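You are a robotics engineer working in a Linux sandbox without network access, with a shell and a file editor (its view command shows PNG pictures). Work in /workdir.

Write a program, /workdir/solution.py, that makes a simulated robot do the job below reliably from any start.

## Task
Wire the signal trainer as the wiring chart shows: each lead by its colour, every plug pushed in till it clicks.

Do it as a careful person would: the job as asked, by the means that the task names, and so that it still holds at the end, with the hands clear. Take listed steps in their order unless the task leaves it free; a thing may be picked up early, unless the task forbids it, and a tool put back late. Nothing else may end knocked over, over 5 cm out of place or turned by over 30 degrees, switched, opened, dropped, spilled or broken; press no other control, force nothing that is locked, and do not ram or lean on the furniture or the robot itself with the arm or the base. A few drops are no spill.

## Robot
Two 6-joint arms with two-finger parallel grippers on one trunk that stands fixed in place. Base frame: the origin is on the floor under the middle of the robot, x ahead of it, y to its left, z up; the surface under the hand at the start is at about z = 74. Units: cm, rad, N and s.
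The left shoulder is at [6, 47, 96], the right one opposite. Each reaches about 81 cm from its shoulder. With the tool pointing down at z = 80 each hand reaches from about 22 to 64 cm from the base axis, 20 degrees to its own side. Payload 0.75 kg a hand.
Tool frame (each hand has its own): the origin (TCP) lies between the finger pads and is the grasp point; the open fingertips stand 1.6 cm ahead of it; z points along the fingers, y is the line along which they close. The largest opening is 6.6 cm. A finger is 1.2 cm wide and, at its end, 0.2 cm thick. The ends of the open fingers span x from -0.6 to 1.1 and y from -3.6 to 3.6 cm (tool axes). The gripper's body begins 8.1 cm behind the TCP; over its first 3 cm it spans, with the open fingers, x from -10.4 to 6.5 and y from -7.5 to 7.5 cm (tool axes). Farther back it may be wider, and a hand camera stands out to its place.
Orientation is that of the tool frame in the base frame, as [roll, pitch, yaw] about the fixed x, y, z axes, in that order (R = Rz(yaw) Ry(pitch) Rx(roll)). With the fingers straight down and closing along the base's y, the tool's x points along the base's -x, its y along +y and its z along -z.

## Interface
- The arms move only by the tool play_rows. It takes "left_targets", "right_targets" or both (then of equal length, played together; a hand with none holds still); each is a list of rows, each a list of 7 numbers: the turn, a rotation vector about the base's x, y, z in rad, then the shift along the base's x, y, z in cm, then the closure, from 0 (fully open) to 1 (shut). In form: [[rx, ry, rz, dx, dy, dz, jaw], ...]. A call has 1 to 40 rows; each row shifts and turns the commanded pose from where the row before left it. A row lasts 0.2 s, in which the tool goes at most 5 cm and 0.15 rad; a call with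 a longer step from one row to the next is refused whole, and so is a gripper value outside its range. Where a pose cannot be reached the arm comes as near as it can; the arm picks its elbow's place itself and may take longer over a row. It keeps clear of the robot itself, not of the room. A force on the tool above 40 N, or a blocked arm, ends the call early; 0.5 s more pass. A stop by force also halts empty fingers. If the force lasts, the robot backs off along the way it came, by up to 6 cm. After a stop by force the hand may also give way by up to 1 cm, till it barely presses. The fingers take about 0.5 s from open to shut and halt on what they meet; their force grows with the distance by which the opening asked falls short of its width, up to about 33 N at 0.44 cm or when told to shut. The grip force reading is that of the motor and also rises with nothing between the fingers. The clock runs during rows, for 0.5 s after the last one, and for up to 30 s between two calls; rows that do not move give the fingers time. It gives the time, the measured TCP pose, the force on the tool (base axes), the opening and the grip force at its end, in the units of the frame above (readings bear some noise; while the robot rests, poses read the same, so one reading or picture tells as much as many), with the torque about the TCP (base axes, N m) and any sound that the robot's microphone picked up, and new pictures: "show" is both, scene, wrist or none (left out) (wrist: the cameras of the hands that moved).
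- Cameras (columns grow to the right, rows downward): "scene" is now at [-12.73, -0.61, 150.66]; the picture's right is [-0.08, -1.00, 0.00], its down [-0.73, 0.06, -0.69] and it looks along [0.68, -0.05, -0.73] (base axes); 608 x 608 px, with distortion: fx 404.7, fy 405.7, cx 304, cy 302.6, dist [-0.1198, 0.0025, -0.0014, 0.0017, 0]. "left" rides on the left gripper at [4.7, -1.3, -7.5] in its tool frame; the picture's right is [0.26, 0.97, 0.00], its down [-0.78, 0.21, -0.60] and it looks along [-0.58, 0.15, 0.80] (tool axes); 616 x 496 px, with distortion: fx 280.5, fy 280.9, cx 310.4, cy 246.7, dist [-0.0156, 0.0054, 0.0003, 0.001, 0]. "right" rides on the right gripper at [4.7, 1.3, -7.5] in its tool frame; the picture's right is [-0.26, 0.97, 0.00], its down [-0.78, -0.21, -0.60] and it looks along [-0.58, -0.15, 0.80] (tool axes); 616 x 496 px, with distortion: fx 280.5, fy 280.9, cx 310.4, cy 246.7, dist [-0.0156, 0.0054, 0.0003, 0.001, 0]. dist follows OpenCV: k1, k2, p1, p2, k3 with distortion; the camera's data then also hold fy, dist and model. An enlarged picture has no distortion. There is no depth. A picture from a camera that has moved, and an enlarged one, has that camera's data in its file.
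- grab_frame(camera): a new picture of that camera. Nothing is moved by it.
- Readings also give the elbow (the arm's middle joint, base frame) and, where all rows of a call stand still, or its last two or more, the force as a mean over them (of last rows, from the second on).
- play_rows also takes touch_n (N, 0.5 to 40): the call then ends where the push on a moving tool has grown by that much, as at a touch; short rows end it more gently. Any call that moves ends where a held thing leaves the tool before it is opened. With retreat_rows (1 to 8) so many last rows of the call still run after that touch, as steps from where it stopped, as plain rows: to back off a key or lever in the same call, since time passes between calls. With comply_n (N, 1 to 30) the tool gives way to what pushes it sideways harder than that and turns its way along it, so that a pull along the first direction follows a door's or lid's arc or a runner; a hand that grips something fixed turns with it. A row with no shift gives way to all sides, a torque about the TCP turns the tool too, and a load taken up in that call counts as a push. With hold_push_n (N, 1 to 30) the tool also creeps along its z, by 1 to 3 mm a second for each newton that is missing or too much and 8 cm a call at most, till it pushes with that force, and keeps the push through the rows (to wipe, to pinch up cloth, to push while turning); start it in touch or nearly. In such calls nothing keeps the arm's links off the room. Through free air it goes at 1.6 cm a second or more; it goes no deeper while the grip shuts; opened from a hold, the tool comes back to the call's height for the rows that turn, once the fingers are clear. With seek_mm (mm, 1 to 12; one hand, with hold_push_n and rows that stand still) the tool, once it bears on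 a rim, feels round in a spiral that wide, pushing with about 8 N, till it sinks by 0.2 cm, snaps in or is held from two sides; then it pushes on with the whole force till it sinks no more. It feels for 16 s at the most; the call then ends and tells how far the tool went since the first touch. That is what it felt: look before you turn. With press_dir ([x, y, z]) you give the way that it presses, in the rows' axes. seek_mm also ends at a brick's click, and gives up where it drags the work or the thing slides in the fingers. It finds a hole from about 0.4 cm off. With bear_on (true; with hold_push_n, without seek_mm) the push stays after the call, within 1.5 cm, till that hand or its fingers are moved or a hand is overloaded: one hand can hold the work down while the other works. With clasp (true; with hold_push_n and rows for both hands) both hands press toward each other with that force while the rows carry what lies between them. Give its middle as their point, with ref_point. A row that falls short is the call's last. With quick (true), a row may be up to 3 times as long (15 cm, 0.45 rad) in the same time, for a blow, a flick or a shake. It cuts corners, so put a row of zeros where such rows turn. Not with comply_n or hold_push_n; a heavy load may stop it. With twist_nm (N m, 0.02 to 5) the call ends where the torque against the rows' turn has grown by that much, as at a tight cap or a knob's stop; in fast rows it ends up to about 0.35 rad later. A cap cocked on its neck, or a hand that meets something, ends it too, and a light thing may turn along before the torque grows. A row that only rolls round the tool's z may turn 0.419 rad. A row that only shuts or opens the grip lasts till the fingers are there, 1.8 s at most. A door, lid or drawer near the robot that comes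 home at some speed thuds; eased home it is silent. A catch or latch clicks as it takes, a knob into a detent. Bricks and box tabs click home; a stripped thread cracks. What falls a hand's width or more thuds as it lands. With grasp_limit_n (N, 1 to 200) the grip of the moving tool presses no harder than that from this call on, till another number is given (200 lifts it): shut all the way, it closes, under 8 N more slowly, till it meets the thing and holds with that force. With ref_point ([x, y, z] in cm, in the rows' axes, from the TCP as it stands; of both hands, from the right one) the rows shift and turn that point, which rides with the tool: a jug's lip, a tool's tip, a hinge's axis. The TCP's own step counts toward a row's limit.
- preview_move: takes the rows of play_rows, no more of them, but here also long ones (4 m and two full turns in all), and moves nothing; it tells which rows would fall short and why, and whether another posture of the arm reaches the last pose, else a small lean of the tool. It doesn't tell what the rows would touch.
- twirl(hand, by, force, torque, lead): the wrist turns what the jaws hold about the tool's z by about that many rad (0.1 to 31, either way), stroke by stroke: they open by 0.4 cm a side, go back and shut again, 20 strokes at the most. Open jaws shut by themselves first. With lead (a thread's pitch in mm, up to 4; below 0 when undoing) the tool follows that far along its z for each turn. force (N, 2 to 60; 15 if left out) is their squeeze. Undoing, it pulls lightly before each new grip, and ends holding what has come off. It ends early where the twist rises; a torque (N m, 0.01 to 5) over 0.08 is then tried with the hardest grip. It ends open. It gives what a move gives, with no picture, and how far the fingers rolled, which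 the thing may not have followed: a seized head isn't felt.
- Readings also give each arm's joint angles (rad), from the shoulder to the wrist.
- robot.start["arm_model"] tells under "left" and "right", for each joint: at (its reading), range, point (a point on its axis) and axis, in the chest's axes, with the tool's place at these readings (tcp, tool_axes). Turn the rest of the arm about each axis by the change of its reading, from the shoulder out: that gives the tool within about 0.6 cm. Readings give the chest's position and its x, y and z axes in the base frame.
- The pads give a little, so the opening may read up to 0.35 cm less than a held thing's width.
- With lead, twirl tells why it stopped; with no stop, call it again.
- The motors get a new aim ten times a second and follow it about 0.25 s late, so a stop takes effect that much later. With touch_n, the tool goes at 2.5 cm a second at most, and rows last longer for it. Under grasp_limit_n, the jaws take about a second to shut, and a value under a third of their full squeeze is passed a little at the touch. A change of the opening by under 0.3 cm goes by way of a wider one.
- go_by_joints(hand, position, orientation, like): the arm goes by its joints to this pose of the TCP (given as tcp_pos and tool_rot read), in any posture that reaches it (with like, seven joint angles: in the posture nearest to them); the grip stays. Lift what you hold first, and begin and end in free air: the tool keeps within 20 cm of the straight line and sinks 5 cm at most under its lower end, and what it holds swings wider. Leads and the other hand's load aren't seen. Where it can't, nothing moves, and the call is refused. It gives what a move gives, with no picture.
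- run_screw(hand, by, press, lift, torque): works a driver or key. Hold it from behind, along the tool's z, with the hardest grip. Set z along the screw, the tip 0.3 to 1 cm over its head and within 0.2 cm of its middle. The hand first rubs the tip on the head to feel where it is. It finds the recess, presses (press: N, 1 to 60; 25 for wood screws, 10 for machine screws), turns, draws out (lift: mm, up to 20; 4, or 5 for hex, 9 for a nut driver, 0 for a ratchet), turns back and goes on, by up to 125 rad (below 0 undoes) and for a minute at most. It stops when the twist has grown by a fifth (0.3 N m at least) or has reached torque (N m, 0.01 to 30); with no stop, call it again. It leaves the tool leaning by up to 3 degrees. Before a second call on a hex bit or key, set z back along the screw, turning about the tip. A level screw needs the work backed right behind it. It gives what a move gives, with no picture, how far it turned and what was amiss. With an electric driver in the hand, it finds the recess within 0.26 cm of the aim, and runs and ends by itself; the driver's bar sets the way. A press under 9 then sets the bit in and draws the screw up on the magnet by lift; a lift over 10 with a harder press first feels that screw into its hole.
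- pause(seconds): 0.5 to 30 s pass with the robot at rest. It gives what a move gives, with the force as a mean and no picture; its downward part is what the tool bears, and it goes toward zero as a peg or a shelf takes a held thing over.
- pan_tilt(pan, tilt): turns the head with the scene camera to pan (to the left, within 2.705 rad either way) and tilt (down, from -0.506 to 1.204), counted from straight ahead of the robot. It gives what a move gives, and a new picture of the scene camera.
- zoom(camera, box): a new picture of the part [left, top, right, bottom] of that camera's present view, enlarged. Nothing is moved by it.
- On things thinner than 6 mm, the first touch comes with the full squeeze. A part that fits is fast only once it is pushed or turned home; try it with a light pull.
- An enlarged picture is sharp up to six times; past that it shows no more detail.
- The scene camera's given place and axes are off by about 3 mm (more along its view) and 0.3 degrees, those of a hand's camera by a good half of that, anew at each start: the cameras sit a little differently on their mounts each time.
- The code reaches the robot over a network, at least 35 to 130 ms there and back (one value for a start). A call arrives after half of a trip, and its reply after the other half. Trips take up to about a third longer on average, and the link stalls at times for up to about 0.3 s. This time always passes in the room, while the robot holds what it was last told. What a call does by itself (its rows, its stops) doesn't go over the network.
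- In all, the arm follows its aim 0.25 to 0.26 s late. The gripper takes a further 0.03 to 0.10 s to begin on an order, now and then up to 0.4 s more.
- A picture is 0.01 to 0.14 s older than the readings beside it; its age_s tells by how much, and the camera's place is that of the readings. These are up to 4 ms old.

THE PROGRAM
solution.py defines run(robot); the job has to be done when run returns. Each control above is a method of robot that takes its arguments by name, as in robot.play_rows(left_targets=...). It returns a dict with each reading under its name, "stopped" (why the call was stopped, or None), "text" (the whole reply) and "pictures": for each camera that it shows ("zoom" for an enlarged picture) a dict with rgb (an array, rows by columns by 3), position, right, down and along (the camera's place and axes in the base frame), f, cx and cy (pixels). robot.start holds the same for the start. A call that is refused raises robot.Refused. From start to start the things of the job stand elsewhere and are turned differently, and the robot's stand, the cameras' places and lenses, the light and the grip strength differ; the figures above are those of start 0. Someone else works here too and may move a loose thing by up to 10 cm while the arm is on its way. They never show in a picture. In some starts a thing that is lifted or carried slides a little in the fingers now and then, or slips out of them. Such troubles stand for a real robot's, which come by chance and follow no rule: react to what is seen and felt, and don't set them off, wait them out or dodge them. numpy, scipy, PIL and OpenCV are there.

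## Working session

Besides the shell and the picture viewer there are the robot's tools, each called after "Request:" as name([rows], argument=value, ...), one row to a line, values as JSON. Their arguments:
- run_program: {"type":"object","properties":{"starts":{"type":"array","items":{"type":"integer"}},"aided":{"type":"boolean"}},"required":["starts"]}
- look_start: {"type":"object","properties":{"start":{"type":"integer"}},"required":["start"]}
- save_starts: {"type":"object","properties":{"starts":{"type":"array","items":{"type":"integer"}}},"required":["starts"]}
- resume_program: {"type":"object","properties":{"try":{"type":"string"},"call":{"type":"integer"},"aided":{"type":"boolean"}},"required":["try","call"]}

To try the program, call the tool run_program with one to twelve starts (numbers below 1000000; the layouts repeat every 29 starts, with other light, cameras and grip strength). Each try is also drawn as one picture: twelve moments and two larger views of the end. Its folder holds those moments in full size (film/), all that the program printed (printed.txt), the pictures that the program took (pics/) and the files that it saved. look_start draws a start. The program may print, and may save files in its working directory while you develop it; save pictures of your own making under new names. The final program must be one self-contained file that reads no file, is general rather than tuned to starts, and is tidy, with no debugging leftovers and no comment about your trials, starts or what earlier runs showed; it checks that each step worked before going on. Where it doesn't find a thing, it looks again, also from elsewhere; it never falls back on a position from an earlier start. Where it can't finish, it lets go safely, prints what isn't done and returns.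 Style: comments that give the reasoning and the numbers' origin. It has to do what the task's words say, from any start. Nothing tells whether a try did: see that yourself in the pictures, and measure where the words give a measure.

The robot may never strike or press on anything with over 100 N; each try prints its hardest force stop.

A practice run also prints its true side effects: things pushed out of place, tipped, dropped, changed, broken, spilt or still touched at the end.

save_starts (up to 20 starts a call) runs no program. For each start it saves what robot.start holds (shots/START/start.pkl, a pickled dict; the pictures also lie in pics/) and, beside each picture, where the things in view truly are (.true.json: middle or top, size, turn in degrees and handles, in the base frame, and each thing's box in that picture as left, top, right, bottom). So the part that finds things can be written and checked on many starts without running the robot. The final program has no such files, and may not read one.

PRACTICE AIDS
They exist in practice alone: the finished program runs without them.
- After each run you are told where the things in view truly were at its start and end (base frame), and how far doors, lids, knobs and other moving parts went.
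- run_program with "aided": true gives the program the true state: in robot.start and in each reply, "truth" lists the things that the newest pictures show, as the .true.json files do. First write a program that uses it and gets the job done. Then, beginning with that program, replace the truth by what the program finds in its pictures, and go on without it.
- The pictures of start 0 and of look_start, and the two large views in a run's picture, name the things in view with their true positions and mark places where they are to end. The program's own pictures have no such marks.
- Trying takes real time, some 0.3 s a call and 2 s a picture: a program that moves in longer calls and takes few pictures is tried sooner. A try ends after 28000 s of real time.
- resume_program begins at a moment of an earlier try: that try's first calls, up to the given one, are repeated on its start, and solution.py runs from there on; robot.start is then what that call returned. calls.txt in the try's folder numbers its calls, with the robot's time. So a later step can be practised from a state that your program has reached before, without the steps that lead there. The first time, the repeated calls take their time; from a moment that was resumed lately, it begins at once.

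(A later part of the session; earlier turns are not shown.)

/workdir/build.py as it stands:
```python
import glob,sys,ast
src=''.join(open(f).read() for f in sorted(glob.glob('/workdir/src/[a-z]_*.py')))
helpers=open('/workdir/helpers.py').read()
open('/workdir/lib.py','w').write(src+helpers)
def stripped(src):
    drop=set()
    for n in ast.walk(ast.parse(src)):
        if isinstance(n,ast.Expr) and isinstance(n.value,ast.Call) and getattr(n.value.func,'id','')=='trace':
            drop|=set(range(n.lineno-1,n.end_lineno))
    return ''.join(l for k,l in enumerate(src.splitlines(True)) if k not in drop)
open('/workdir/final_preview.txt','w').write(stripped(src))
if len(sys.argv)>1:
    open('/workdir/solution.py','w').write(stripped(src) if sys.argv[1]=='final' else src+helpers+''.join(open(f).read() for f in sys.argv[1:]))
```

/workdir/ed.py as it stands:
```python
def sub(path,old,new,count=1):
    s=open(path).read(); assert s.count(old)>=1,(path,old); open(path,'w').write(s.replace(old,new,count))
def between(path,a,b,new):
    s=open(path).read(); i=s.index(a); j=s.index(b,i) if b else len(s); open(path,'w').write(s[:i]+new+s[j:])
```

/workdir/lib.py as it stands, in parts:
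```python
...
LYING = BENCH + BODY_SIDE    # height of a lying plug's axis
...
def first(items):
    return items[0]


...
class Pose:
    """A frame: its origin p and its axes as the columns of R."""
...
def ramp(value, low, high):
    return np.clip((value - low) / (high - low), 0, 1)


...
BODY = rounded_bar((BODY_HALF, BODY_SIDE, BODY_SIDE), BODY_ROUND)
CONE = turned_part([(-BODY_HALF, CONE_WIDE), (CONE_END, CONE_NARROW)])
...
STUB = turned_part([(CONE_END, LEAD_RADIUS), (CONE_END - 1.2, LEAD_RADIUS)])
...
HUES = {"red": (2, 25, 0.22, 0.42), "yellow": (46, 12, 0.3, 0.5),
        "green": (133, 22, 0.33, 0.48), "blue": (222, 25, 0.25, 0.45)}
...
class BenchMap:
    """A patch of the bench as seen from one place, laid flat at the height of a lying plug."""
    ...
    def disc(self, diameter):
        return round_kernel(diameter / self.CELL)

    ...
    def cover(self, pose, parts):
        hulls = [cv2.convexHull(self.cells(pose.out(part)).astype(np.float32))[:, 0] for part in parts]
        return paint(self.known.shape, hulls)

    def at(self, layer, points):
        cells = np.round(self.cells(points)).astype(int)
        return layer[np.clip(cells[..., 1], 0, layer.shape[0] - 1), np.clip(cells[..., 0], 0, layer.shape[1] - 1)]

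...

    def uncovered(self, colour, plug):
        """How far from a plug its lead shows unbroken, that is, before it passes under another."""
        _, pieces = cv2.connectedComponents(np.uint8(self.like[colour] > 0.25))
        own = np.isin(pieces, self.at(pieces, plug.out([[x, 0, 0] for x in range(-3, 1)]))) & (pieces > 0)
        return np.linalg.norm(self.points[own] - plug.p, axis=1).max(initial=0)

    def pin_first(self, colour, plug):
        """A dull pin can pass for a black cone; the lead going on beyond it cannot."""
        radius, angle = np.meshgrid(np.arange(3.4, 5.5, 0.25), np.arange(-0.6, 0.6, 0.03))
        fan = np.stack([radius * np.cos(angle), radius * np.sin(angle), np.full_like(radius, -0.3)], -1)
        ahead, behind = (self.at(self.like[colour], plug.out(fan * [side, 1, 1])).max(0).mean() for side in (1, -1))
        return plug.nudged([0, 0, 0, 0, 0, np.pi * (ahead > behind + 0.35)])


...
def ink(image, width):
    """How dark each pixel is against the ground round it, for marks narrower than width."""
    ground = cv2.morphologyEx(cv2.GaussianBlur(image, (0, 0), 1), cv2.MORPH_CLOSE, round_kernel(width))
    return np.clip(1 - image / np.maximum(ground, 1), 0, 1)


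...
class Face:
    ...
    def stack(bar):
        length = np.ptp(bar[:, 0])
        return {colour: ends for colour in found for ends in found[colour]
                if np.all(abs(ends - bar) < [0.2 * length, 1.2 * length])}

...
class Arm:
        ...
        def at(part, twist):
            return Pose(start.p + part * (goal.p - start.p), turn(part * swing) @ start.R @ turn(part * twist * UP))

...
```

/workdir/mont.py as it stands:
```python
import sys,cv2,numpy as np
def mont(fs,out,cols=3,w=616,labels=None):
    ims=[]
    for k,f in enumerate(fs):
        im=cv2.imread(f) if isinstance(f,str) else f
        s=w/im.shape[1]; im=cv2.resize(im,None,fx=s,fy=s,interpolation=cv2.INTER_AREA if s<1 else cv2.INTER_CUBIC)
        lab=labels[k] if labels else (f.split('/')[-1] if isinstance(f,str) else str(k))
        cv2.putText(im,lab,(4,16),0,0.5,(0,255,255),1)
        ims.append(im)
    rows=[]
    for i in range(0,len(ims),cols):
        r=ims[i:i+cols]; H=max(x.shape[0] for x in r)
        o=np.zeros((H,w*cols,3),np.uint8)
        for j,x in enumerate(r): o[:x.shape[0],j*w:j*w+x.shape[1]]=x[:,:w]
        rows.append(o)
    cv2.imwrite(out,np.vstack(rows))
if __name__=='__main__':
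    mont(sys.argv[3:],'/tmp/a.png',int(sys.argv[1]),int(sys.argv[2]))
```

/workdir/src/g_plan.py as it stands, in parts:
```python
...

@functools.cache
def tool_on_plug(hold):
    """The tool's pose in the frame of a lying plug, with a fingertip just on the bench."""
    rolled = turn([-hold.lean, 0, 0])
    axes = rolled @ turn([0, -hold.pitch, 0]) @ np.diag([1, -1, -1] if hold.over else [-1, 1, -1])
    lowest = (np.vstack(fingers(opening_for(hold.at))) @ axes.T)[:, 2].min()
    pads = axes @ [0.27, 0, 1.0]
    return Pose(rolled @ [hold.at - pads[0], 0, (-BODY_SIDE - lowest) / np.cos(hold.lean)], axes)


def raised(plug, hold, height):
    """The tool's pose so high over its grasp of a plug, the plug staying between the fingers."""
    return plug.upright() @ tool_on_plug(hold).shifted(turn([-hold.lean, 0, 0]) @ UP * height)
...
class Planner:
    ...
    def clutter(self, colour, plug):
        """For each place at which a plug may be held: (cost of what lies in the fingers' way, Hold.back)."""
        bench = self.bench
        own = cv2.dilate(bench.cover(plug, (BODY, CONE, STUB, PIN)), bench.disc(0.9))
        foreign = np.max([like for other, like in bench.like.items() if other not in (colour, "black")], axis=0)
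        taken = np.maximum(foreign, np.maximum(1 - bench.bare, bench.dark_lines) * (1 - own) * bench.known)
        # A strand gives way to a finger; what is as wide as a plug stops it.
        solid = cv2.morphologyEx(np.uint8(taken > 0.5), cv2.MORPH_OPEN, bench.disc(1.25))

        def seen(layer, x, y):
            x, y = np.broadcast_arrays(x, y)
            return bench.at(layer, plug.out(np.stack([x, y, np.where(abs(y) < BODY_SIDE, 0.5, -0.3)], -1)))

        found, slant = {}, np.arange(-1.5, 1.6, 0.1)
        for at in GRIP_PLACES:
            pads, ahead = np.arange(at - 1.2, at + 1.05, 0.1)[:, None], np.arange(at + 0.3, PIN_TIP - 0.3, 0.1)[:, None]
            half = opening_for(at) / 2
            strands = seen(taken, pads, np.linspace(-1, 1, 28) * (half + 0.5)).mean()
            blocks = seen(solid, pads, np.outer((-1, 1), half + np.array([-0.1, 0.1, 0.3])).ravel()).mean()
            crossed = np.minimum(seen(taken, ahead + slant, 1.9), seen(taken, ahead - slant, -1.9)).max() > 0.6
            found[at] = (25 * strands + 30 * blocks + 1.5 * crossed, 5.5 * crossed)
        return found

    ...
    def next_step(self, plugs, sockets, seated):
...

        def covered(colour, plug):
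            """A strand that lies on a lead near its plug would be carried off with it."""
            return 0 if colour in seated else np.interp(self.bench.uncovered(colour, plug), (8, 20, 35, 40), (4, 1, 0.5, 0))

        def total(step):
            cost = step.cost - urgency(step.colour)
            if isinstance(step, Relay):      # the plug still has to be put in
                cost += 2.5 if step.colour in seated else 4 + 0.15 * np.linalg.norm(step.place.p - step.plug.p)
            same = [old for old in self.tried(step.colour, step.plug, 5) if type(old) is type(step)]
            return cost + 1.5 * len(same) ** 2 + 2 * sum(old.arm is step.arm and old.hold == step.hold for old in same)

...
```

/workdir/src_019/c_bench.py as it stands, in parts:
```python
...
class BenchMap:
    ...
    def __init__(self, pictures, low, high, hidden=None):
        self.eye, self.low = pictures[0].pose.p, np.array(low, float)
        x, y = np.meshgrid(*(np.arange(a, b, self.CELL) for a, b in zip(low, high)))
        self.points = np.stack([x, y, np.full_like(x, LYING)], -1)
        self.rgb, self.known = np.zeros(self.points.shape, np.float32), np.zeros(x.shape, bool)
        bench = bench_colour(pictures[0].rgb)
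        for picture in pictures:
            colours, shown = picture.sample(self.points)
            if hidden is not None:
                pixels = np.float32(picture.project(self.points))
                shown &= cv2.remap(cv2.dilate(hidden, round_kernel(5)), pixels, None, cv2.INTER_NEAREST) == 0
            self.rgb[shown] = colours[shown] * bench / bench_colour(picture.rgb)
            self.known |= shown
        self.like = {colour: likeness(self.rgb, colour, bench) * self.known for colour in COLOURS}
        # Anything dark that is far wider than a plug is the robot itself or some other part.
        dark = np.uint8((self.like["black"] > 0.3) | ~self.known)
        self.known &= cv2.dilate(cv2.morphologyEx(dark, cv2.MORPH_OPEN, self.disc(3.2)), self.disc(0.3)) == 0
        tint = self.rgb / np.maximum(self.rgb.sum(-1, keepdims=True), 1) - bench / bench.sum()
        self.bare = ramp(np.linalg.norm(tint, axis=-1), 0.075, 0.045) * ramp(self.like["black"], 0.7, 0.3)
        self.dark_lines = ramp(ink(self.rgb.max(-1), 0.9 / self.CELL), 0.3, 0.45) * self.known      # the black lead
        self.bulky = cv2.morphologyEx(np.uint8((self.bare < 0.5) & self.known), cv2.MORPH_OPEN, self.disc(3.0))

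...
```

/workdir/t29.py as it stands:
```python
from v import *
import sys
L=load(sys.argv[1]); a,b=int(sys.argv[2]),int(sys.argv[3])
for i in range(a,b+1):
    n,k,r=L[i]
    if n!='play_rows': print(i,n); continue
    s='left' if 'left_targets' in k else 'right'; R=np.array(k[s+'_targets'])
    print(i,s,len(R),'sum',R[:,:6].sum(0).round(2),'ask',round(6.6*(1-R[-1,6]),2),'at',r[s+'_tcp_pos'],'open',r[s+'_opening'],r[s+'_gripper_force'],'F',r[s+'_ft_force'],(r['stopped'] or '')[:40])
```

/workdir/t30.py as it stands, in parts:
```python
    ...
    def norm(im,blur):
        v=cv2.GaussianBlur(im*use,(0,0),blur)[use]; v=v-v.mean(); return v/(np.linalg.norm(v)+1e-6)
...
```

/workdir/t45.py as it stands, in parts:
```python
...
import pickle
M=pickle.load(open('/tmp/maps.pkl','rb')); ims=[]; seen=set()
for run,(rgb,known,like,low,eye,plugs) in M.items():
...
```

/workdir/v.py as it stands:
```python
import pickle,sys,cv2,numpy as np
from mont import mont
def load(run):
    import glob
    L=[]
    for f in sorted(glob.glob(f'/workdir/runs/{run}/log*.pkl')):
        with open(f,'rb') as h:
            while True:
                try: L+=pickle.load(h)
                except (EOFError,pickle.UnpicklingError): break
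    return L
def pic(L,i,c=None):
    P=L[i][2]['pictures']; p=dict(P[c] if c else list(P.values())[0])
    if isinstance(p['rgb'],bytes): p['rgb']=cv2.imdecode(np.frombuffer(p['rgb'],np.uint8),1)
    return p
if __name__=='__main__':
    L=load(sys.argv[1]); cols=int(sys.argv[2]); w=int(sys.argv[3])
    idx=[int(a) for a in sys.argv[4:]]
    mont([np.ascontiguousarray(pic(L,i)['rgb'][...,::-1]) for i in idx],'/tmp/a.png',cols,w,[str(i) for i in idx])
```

View /tmp/a.png

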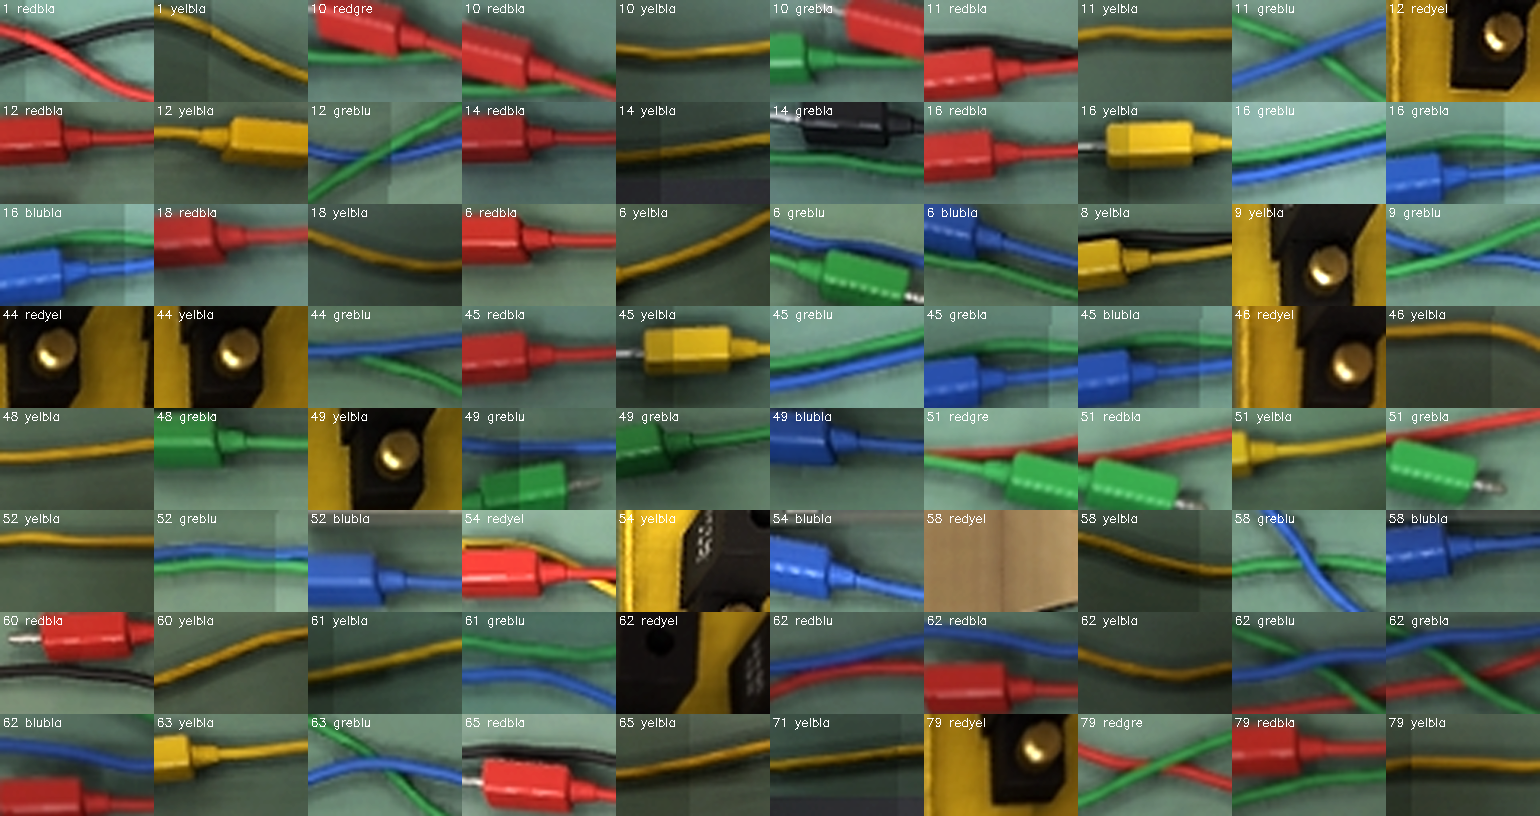

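```bash
cd /workdir && python3 - <<'E'
from ed import *
s=open('src/c_bench.py').read()
a=s.index("    def uncovered(self, colour, plug):"); b=s.index("    def pin_first")
s=s[:a]+'''    def strand(self, colour):
        """The core of a lead.  Its colour bleeds into a strand that crosses it, but only weakly."""
        if colour not in HUES:
            return np.uint8((self.like[colour] > 0.15) & (self.dark_lines > 0.3) | (self.like[colour] > 0.9) & self.dark_lumps)
        chroma = np.ptp(self.rgb, axis=-1) * (self.like[colour] > 0.25)
        return np.uint8(chroma > 0.5 * cv2.dilate(chroma, self.disc(1.8)))

    def followed(self, colour, plug, under=()):
        """The points of a lead from a plug on, till it passes under a strand other than these."""
        own = self.strand(colour) | self.cover(plug, (BODY, CONE, STUB))
        _, pieces = cv2.connectedComponents(np.max([own, *(cv2.dilate(self.strand(other), self.disc(0.9)) for other in under)], 0))
        return self.points[(pieces == self.at(pieces, plug.p)) & (own > 0)]

'''+s[b:]
s=s.replace(" | (self.like[colour] > 0.9) & self.dark_lumps)",")")
open('src/c_bench.py','w').write(s)
E
python3 build.py; cat > t46.py <<'E'
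from lib import *
import pickle,sys
M=pickle.load(open('/tmp/maps.pkl','rb')); ims=[]
for run,(rgb,known,like,low,eye,plugs) in M.items():
    b=BenchMap.__new__(BenchMap); b.rgb=np.float32(rgb); b.known=known; b.like={c:l/255 for c,l in like.items()}; b.low=low; b.eye=eye
    x,y=np.meshgrid(np.arange(16,60,b.CELL),np.arange(-58,58,b.CELL)); b.points=np.stack([x,y,0*x+LYING],-1)
    b.dark_lines=ramp(ink(b.rgb.max(-1), 0.9 / b.CELL), 0.3, 0.45) * known
    flag=[]
    for c in plugs:
        P=[Pose(*p) for p in plugs[c]]
        if len(P)<2: flag.append(c+'?'); continue
        d=np.linalg.norm(b.followed(c,P[0])-P[1].p,axis=1).min()
        if d>4: flag.append(c)
    print(run[9:],int(run[9:])%29,flag,end=' | ')
    if run[9:] in sys.argv[1:]:
        im=np.zeros(rgb.shape,np.uint8)
        for c,v in dict(black=(255,255,255),red=(0,0,255),blue=(255,80,0),green=(0,200,0),yellow=(0,220,220)).items(): im[b.strand(c)>0]=v
        f=lambda im: np.ascontiguousarray(im.transpose(1,0,2)[::-1,::-1][40:-25,120:-140])
        im=np.hstack([f(im),f(np.uint8(np.clip(rgb[...,::-1]*1.3,0,255)))]); cv2.putText(im,run[9:]+str(flag),(5,20),0,0.6,(255,0,255),2); ims.append(im)
if ims: cv2.imwrite('/tmp/a.png',np.vstack(ims))
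E
python3 t46.py
```

```text
1 1 ['black'] | 10 10 ['green'] | 11 11 ['green', 'black'] | 12 12 ['blue', 'black'] | 14 14 ['black'] | 16 16 ['red'] | 18 18 [] | 6 6 ['yellow'] | 8 8 ['yellow', 'black'] | 9 9 ['blue'] | 44 15 ['yellow', 'green'] | 45 16 ['red', 'green'] | 46 17 [] | 48 19 [] | 49 20 ['yellow', 'black'] | 51 22 ['red'] | 52 23 [] | 53 24 [] | 54 25 ['yellow'] | 58 0 ['green', 'black'] | 60 2 [] | 61 3 ['black'] | 62 4 ['red', 'green'] | 63 5 ['green'] | 65 7 ['red', 'black'] | 71 13 ['black'] | 79 21 ['red'] | 84 26 ['yellow', 'green', 'black'] | 85 27 ['red', 'black'] | 101 14 ['black'] | 102 15 ['yellow', 'green'] | 103 16 ['red', 'green'] | 104 17 [] | 105 18 [] | 106 19 ['black'] | 107 20 ['yellow', 'black'] | 115 28 ['blue', 'black'] | 
```

```bash
cd /workdir && python3 t46.py 49 61 65 84 16 6 12 >/dev/null; python3 -c "
import cv2; im=cv2.imread('/tmp/a.png'); cv2.imwrite('/tmp/a.png',cv2.resize(im,None,fx=0.85,fy=0.85,interpolation=cv2.INTER_AREA))"
```

```text
(no output)
```

View /tmp/a.png

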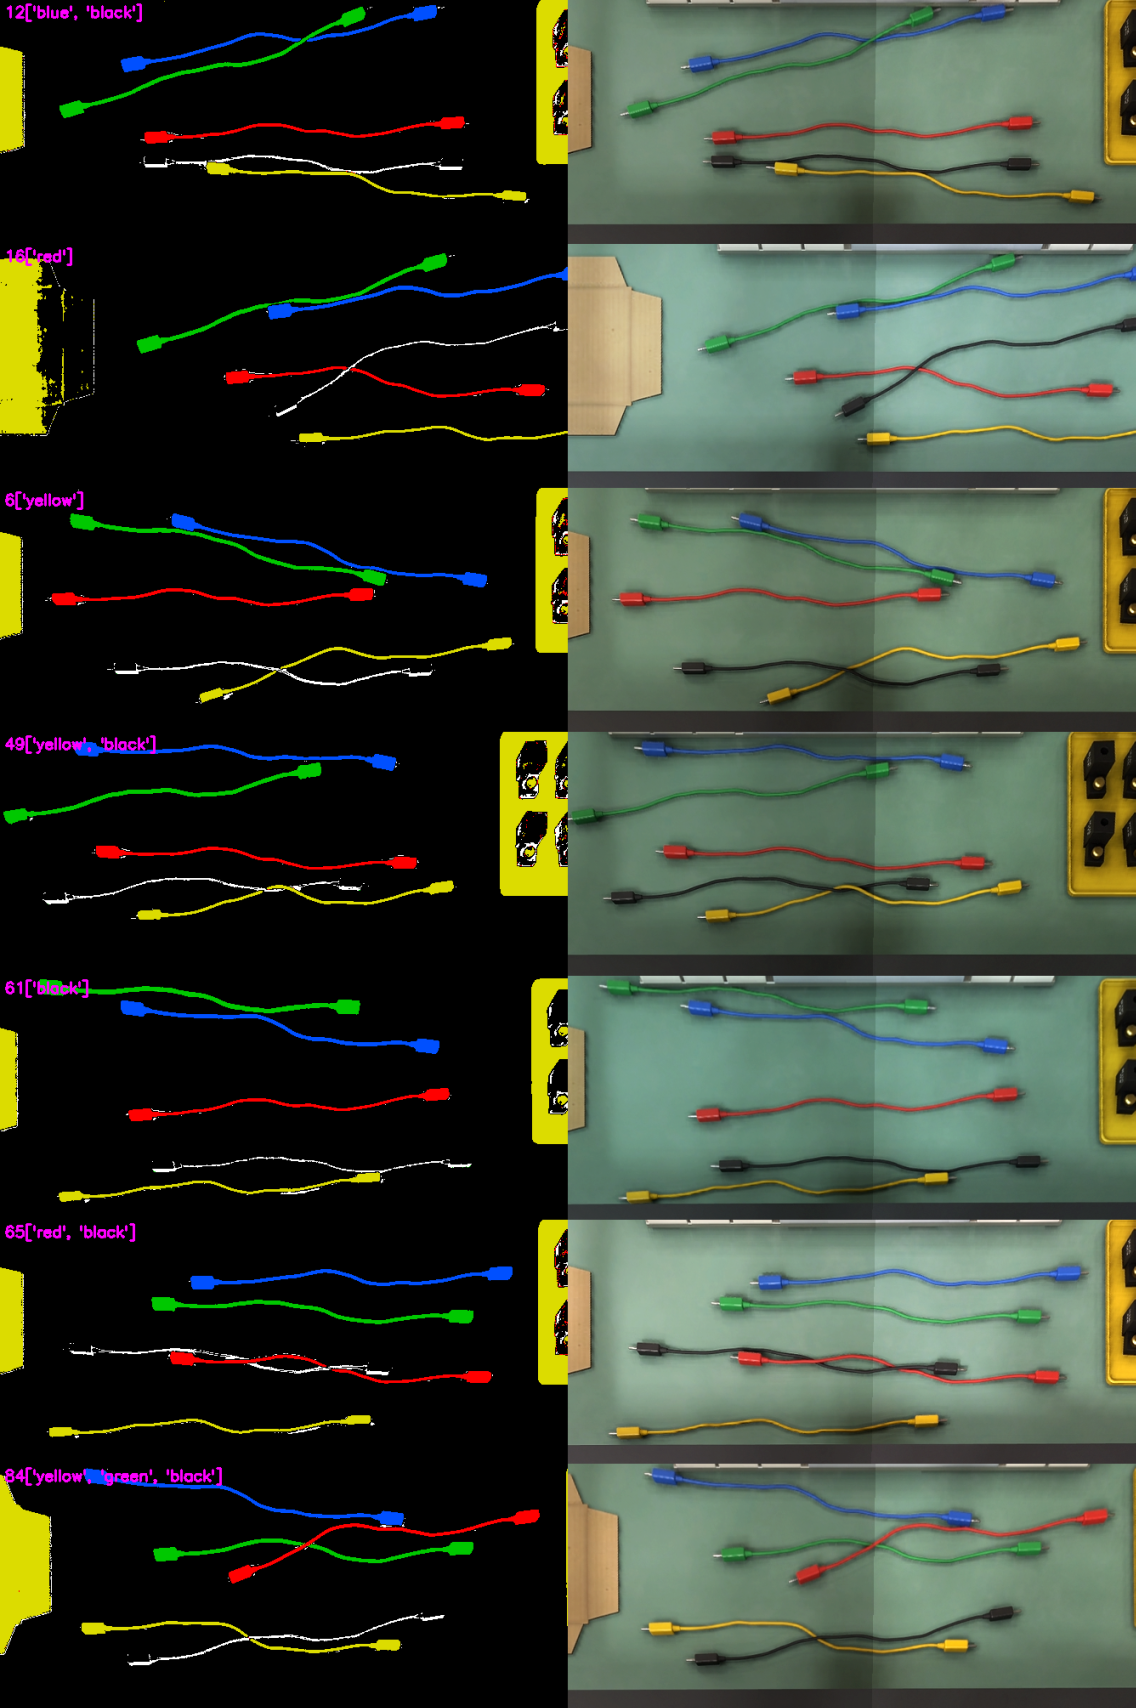

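```bash
cd /workdir && python3 - <<'E'
from ed import *
s=open('src/c_bench.py').read()
a=s.index("    def strand(self, colour):"); b=s.index("    def pin_first")
s=s[:a]+'''    def core(self, colour):
        """Where a lead itself shows, without the blurred fringe that bleeds into a strand across it."""
        if colour not in HUES:
            return np.uint8((self.like[colour] > 0.12) & (ink(self.rgb.max(-1), 2.4 / self.CELL) > 0.33))
        chroma = np.ptp(self.rgb, axis=-1) * (self.like[colour] > 0.25)
        return np.uint8(chroma > 0.5 * cv2.dilate(chroma, self.disc(1.8)))

    def followed(self, colour, plug, under=()):
        """The points of a lead from a plug on, till it passes under a strand of none of these colours."""
        own = self.core(colour) | self.cover(plug, (BODY, CONE, STUB))
        bridges = [cv2.dilate(self.core(other), self.disc(0.9)) for other in under]
        _, pieces = cv2.connectedComponents(np.max([own, *bridges], axis=0))
        return self.points[(pieces == self.at(pieces, plug.p)) & (own > 0)]

'''+s[b:]
s=s.replace("""        self.dark_lines = ramp(ink(self.rgb.max(-1), 0.9 / self.CELL), 0.3, 0.45) * self.known      # the black lead
""","")
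open('src/c_bench.py','w').write(s)
sub('src/g_plan.py',"np.maximum(1 - bench.bare, bench.dark_lines)","np.maximum(1 - bench.bare, bench.core(\"black\"))")
s=open('src/g_plan.py').read()
a=s.index("        def covered(colour, plug):"); b=s.index("        def total(step):")
s=s[:a]+'''        @functools.cache
        def covered(colour, plug):
            """A strand that lies on a lead near its plug would be lifted with it.  A loose lead may
            then fall off the bench, so what lies on top goes first."""
            if colour in seated:
                return 0
            clear = np.linalg.norm(self.bench.followed(colour, plug) - plug.p, axis=1).max()
            beyond = self.bench.followed(colour, plug, under=seated)
            buried = any(np.linalg.norm(beyond - end.p, axis=1).min() > 4 for end in plugs[colour])
            return np.interp(clear, (8, 20, 35, 40), (4, 1, 0.5, 0)) * (1 + buried) + 6 * buried

'''+s[b:]
open('src/g_plan.py','w').write(s)
sub('t46.py','b.strand(c)','b.core(c)')
E
python3 build.py; python3 t46.py; echo; grep -n "def seated" -A3 src/h_job.py
```

```text
1 1 ['black'] | 10 10 ['green'] | 11 11 ['green', 'black'] | 12 12 ['blue', 'black'] | 14 14 ['black'] | 16 16 ['red'] | 18 18 [] | 6 6 ['yellow'] | 8 8 ['yellow', 'black'] | 9 9 ['blue'] | 44 15 ['yellow', 'green'] | 45 16 ['red', 'green'] | 46 17 [] | 48 19 [] | 49 20 ['yellow', 'black'] | 51 22 ['red'] | 52 23 [] | 53 24 [] | 54 25 ['yellow'] | 58 0 ['green'] | 60 2 [] | 61 3 ['black'] | 62 4 ['red', 'green'] | 63 5 ['green'] | 65 7 ['red', 'black'] | 71 13 [] | 79 21 ['red'] | 84 26 ['yellow', 'green', 'black'] | 85 27 ['red'] | 101 14 ['black'] | 102 15 ['yellow', 'green'] | 103 16 ['red', 'green'] | 104 17 [] | 105 18 [] | 106 19 ['black'] | 107 20 ['yellow', 'black'] | 115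 28 ['blue'] | 
367:    def seated(self):
368-        return {colour: self.face.socket(index).p for index, colour in self.filled.items()}
369-
370-    def check_seated(self, pictures):
```

```bash
cd /workdir && python3 - <<'E'
from ed import *
sub('src/c_bench.py',"""        own = self.core(colour) | self.cover(plug, (BODY, CONE, STUB))
""","""        own = self.core(colour) | self.cover(plug, (BODY, CONE, STUB))
        if colour not in HUES:      # black fades in the shade, so only a coloured strand breaks it
            own = cv2.dilate(own, self.disc(1.1)) & ~np.max([self.core(other) for other in HUES], axis=0)
""")
E
python3 build.py; python3 t46.py 1 11 12 14 8 61 106 84; python3 -c "
import cv2; im=cv2.imread('/tmp/a.png'); h=im.shape[0]//8; import numpy as np
im=np.vstack([im[k*h+110:(k+1)*h] for k in range(8)]); cv2.imwrite('/tmp/a.png',cv2.resize(im,None,fx=0.85,fy=0.85,interpolation=cv2.INTER_AREA))"
```

```text
1 1 ['black'] | 10 10 ['green'] | 11 11 ['green', 'black'] | 12 12 ['blue'] | 14 14 ['black'] | 16 16 ['red'] | 18 18 [] | 6 6 ['yellow'] | 8 8 ['yellow', 'black'] | 9 9 ['blue'] | 44 15 ['yellow', 'green'] | 45 16 ['red', 'green'] | 46 17 [] | 48 19 [] | 49 20 ['yellow', 'black'] | 51 22 ['red'] | 52 23 [] | 53 24 [] | 54 25 ['yellow'] | 58 0 ['green'] | 60 2 [] | 61 3 [] | 62 4 ['red', 'green'] | 63 5 ['green'] | 65 7 ['red', 'black'] | 71 13 [] | 79 21 ['red'] | 84 26 ['yellow', 'green', 'black'] | 85 27 ['red'] | 101 14 ['black'] | 102 15 ['yellow', 'green'] | 103 16 ['red', 'green'] | 104 17 [] | 105 18 [] | 106 19 [] | 107 20 ['yellow', 'black'] | 115 28 ['blue'] | 
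```

View /tmp/a.png

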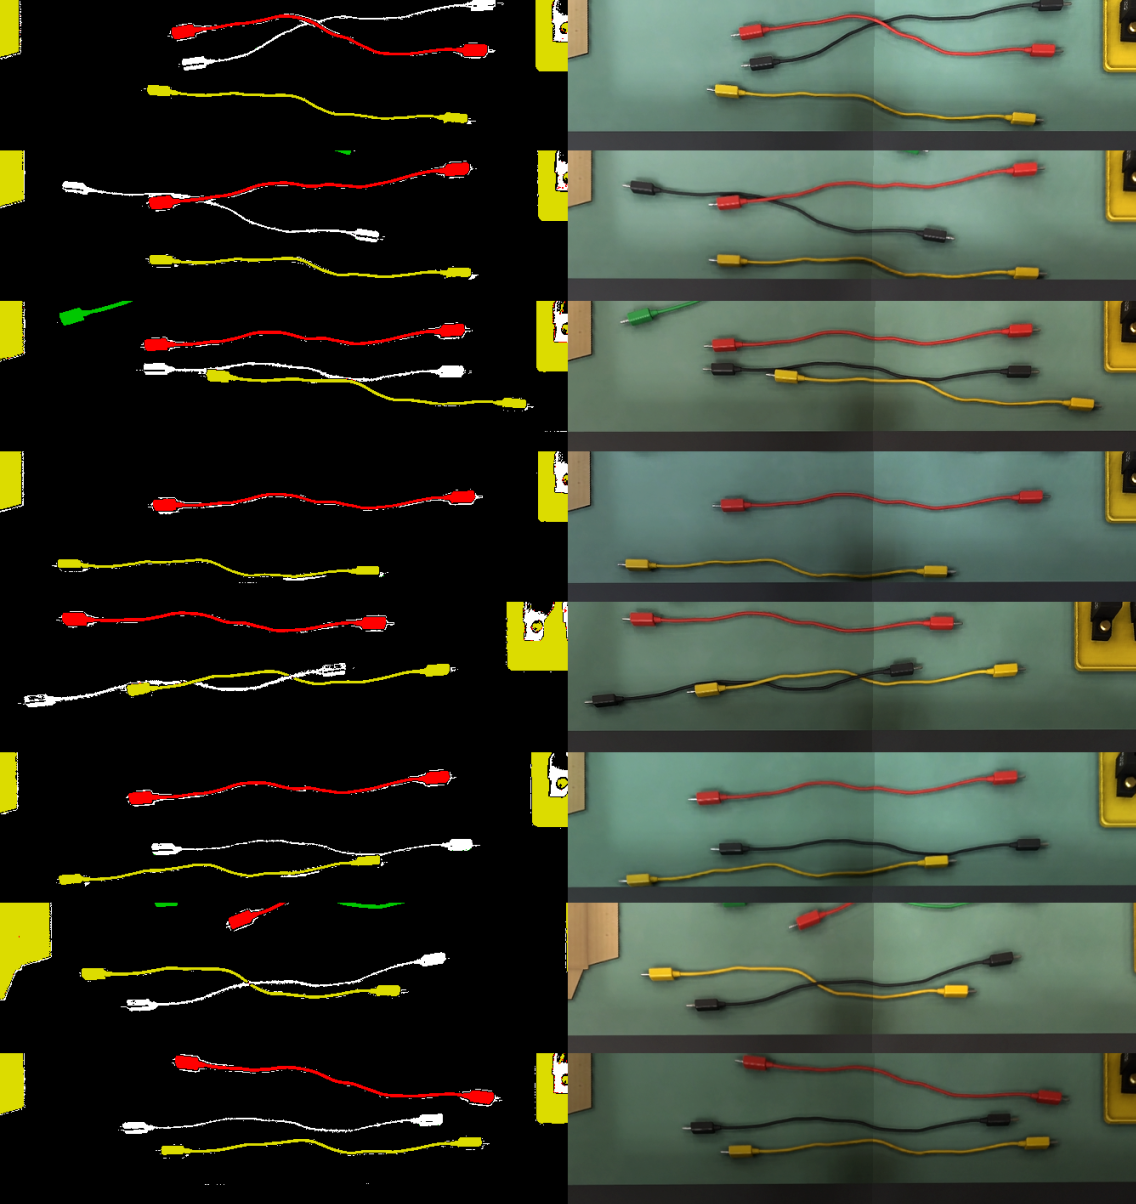

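```bash
cd /workdir && grep -E "PLAN|FAULT|SETBACK|come out" runs/020_start101/trace.txt | cut -c1-130 | sed -n '5,40p'; python3 sc.py 3 020_start101:5,6,7,8,9,10,11,12,13,14,15,16
```

```text
[35] FAULT slide [-0.07  0.   -0.24  0.   -0.13  0.  ]
[66] PLAN Direct blue [35.38 27.12 74.65] 70.0 left [1.   0.49 0.   0.   0.  ] cost 0.17 1 -0.09
[83] FAULT slide [ 0.15  0.   -0.24  0.   -0.02  0.  ]
[115] PLAN Direct black [ 42.88 -29.62  74.65] -90.0 right [1.   0.49 0.   0.   0.  ] cost 0.62 8 0.0
[163] PLAN Direct black [ 39.38 -24.12  74.65] -70.0 right [1.   0.49 0.   0.   0.  ] cost 0.1 9 0.09
[205] PLAN Direct green [ 47.38 -19.    74.65] -20.0 right [ 1.    0.49  0.   -0.7   0.  ] cost 1.53 6 -0.26
[205] FAULT moved [-2.9   5.69  0.  ]
[207] SETBACK the green plug is not where the head saw it
[212] PLAN Direct green [ 47.38 -19.    74.65] -20.0 right [ 1.    0.49  0.   -0.7   0.  ] cost 1.61 6 -0.26
[230] SETBACK the right hand was stopped: stopped in row 16 (right hand): the force on the tool passed its limit at 40 N (the read
[241] PLAN Direct green [ 46.88 -13.88  74.65] 20.0 right [1.   0.49 0.17 0.   0.  ] cost 1.55 6 -0.26
[268] SETBACK the right hand was stopped: stopped in row 12 (right hand): the force on the tool passed its limit at 40 N (the read
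[279] PLAN Direct red [34.   18.88 74.65] 90.0 left [1.   0.49 0.   0.   0.  ] cost 0.97 4 0.26
[297] FAULT drop at [ 38.55  32.04 120.44]
[299] SETBACK the left hand was stopped: the held thing left the tool
[304] PLAN Direct red [39.25 28.38 74.65] 20.0 left [ 1.    0.49 -0.17  0.    0.  ] cost 1.5 4 0.26
[349] PLAN Direct red [33.62 26.75 74.65] 60.0 left [1.   0.49 0.   0.   0.  ] cost 0.43 0 -0.17
[399] PLAN Relay green [ 47.   -13.    74.65] 0.0 right [ 1.    0.26  0.   -0.7   0.  ] cost 2.18 [42.12 -7.11 74.65] -6.1 0.0
[418] SETBACK the right hand was stopped: stopped in row 4 (right hand): the arm was blocked; the commanded pose is now the measur
[430] PLAN Direct yellow [25.12 33.12 74.65] 90.0 left [ 1.    0.49 -0.35  0.    0.  ] cost 1.2 3 0.09
[478] PLAN Direct yellow [37.12 31.12 74.65] 40.0 left [1.   0.49 0.   0.   0.  ] cost 0.34 2 -0.09
[525] PLAN Direct green [ 47.25 -13.25  74.65] 0.0 right [1.   0.49 0.   0.   0.  ] cost 2.47 6 -0.26
[543] SETBACK the right hand was stopped: stopped in row 11 (right hand): the force on the tool passed its limit at 40 N (the read
[555] PLAN Direct green [46.   -2.88 74.65] 30.0 right [1.   0.49 0.   0.   0.  ] cost 0.94 6 -0.26
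```

View /tmp/a.png

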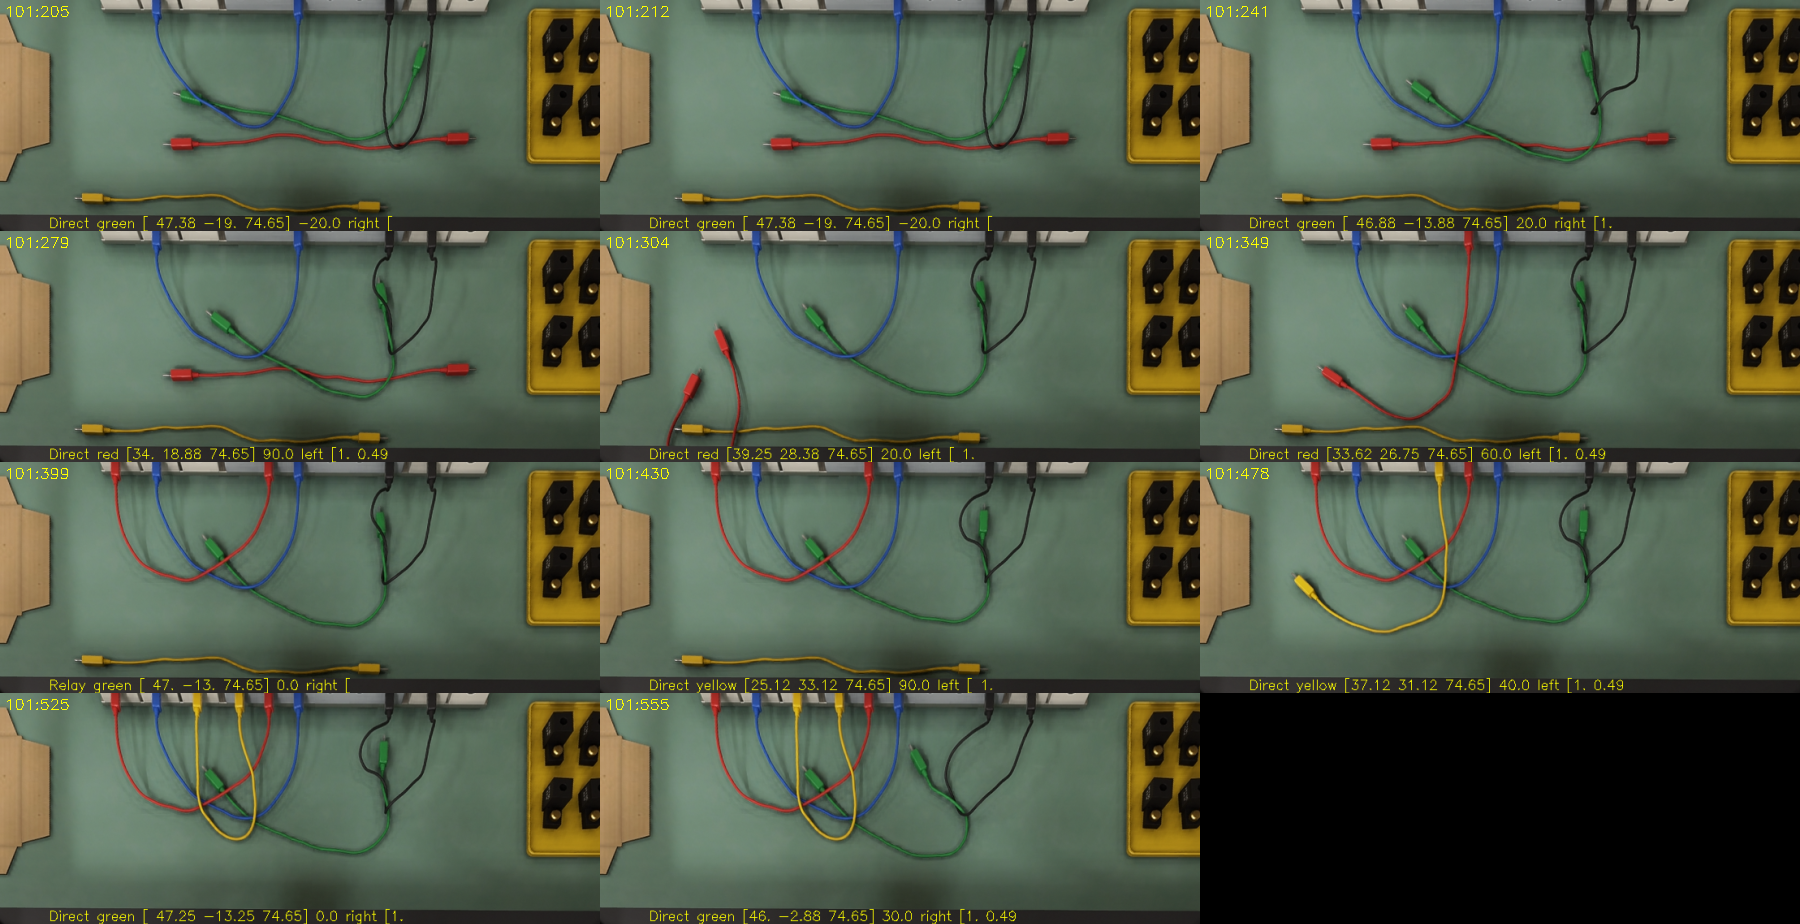

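```bash
cd /workdir && python3 t29.py 020_start101 226 232 | cut -c1-170; python3 t29.py 020_start101 264 269 | cut -c1-170; python3 t29.py 020_start101 539 544 | cut -c1-170; python3 - <<'E'
from v import *
L=load('020_start101')
P=[i for i in range(len(L)) if L[i][2].get('pictures') and 'scene' != L[i][1].get('camera')]
sel=[]
for stop in (230,268,418,543):
    sel+=[i for i in P if i<stop][-4:][::1]
print(sel)
mont([np.ascontiguousarray(pic(L,i)['rgb'][...,::-1]) for i in sel],'/tmp/a.png',4,330,[str(i) for i in sel])
E
```

```text
226 zoom
227 right 1 sum [0. 0. 0. 0. 0. 0.] ask 0.0 at [45.19, -17.98, 75.7] open 1.18 32.8 F [-3.4, -2.7, 3.8] 
228 right 3 sum [ 0.02 -0.02 -0.    0.57  0.19  4.35] ask 0.0 at [45.49, -18.01, 78.57] open 1.18 32.8 F [-0.4, 0.1, -10.0] 
229 zoom
230 right 40 sum [ -0.15  -0.27   0.28  -9.17 -12.76  40.72] ask 0.0 at [48.52, -18.82, 95.65] open 1.18 33.0 F [0.3, 2.2, -3.8] stopped in row 16 (right hand): the forc
231 right 14 sum [  0.02   0.18   0.12  -5.64   9.1  -18.63] ask 0.0 at [42.99, -10.4, 77.49] open 1.18 33.2 F [-3.5, -4.6, 3.6] 
232 right 3 sum [ 0.03 -0.   -0.    0.41  0.85 -0.7 ] ask 0.0 at [43.3, -9.59, 76.72] open 1.18 33.1 F [-7.2, -8.9, 4.7] 
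264 zoom
265 right 1 sum [0. 0. 0. 0. 0. 0.] ask 0.0 at [45.29, -13.46, 75.95] open 1.21 32.9 F [-0.1, 0.3, 3.5] 
266 right 3 sum [ 0.03 -0.02  0.01  0.12  1.29  4.57] ask 0.0 at [45.01, -12.89, 78.77] open 1.21 33.6 F [0.4, -1.3, -7.6] 
267 zoom
268 right 28 sum [ 0.24 -0.67 -0.2  -1.91  0.44 47.07] ask 0.0 at [49.31, -10.47, 84.76] open 1.2 33.0 F [-6.4, -5.2, -1.3] stopped in row 12 (right hand): the forc
269 right 8 sum [ 0.2   0.   -0.4  -6.46  0.17 -8.08] ask 0.0 at [43.54, -10.1, 77.86] open 1.2 32.7 F [2.2, 1.7, 4.4] 
539 zoom
540 right 1 sum [0. 0. 0. 0. 0. 0.] ask 0.0 at [45.48, -12.73, 75.7] open 1.21 33.5 F [-4.8, -5.3, 2.9] 
541 right 3 sum [ 0.01 -0.01  0.01 -0.34  0.27  4.1 ] ask 0.0 at [45.42, -12.39, 78.78] open 1.21 33.1 F [8.8, 11.2, -8.4] 
542 zoom
543 right 40 sum [-2.000e-02 -2.500e-01  4.000e-02 -8.450e+00 -1.952e+01  4.318e+01] ask 0.0 at [48.64, -11.99, 83.66] open 1.19 32.8 F [-5.6, -3.4, -3.8] stopped in row 
544 right 9 sum [ 0.03 -0.06 -0.1  -7.49  4.54 -6.65] ask 0.0 at [42.94, -8.55, 78.23] open 1.17 32.6 F [3.8, 0.3, 4.4] 
[214, 216, 226, 229, 252, 254, 264, 267, 379, 381, 401, 403, 527, 529, 539, 542]
```

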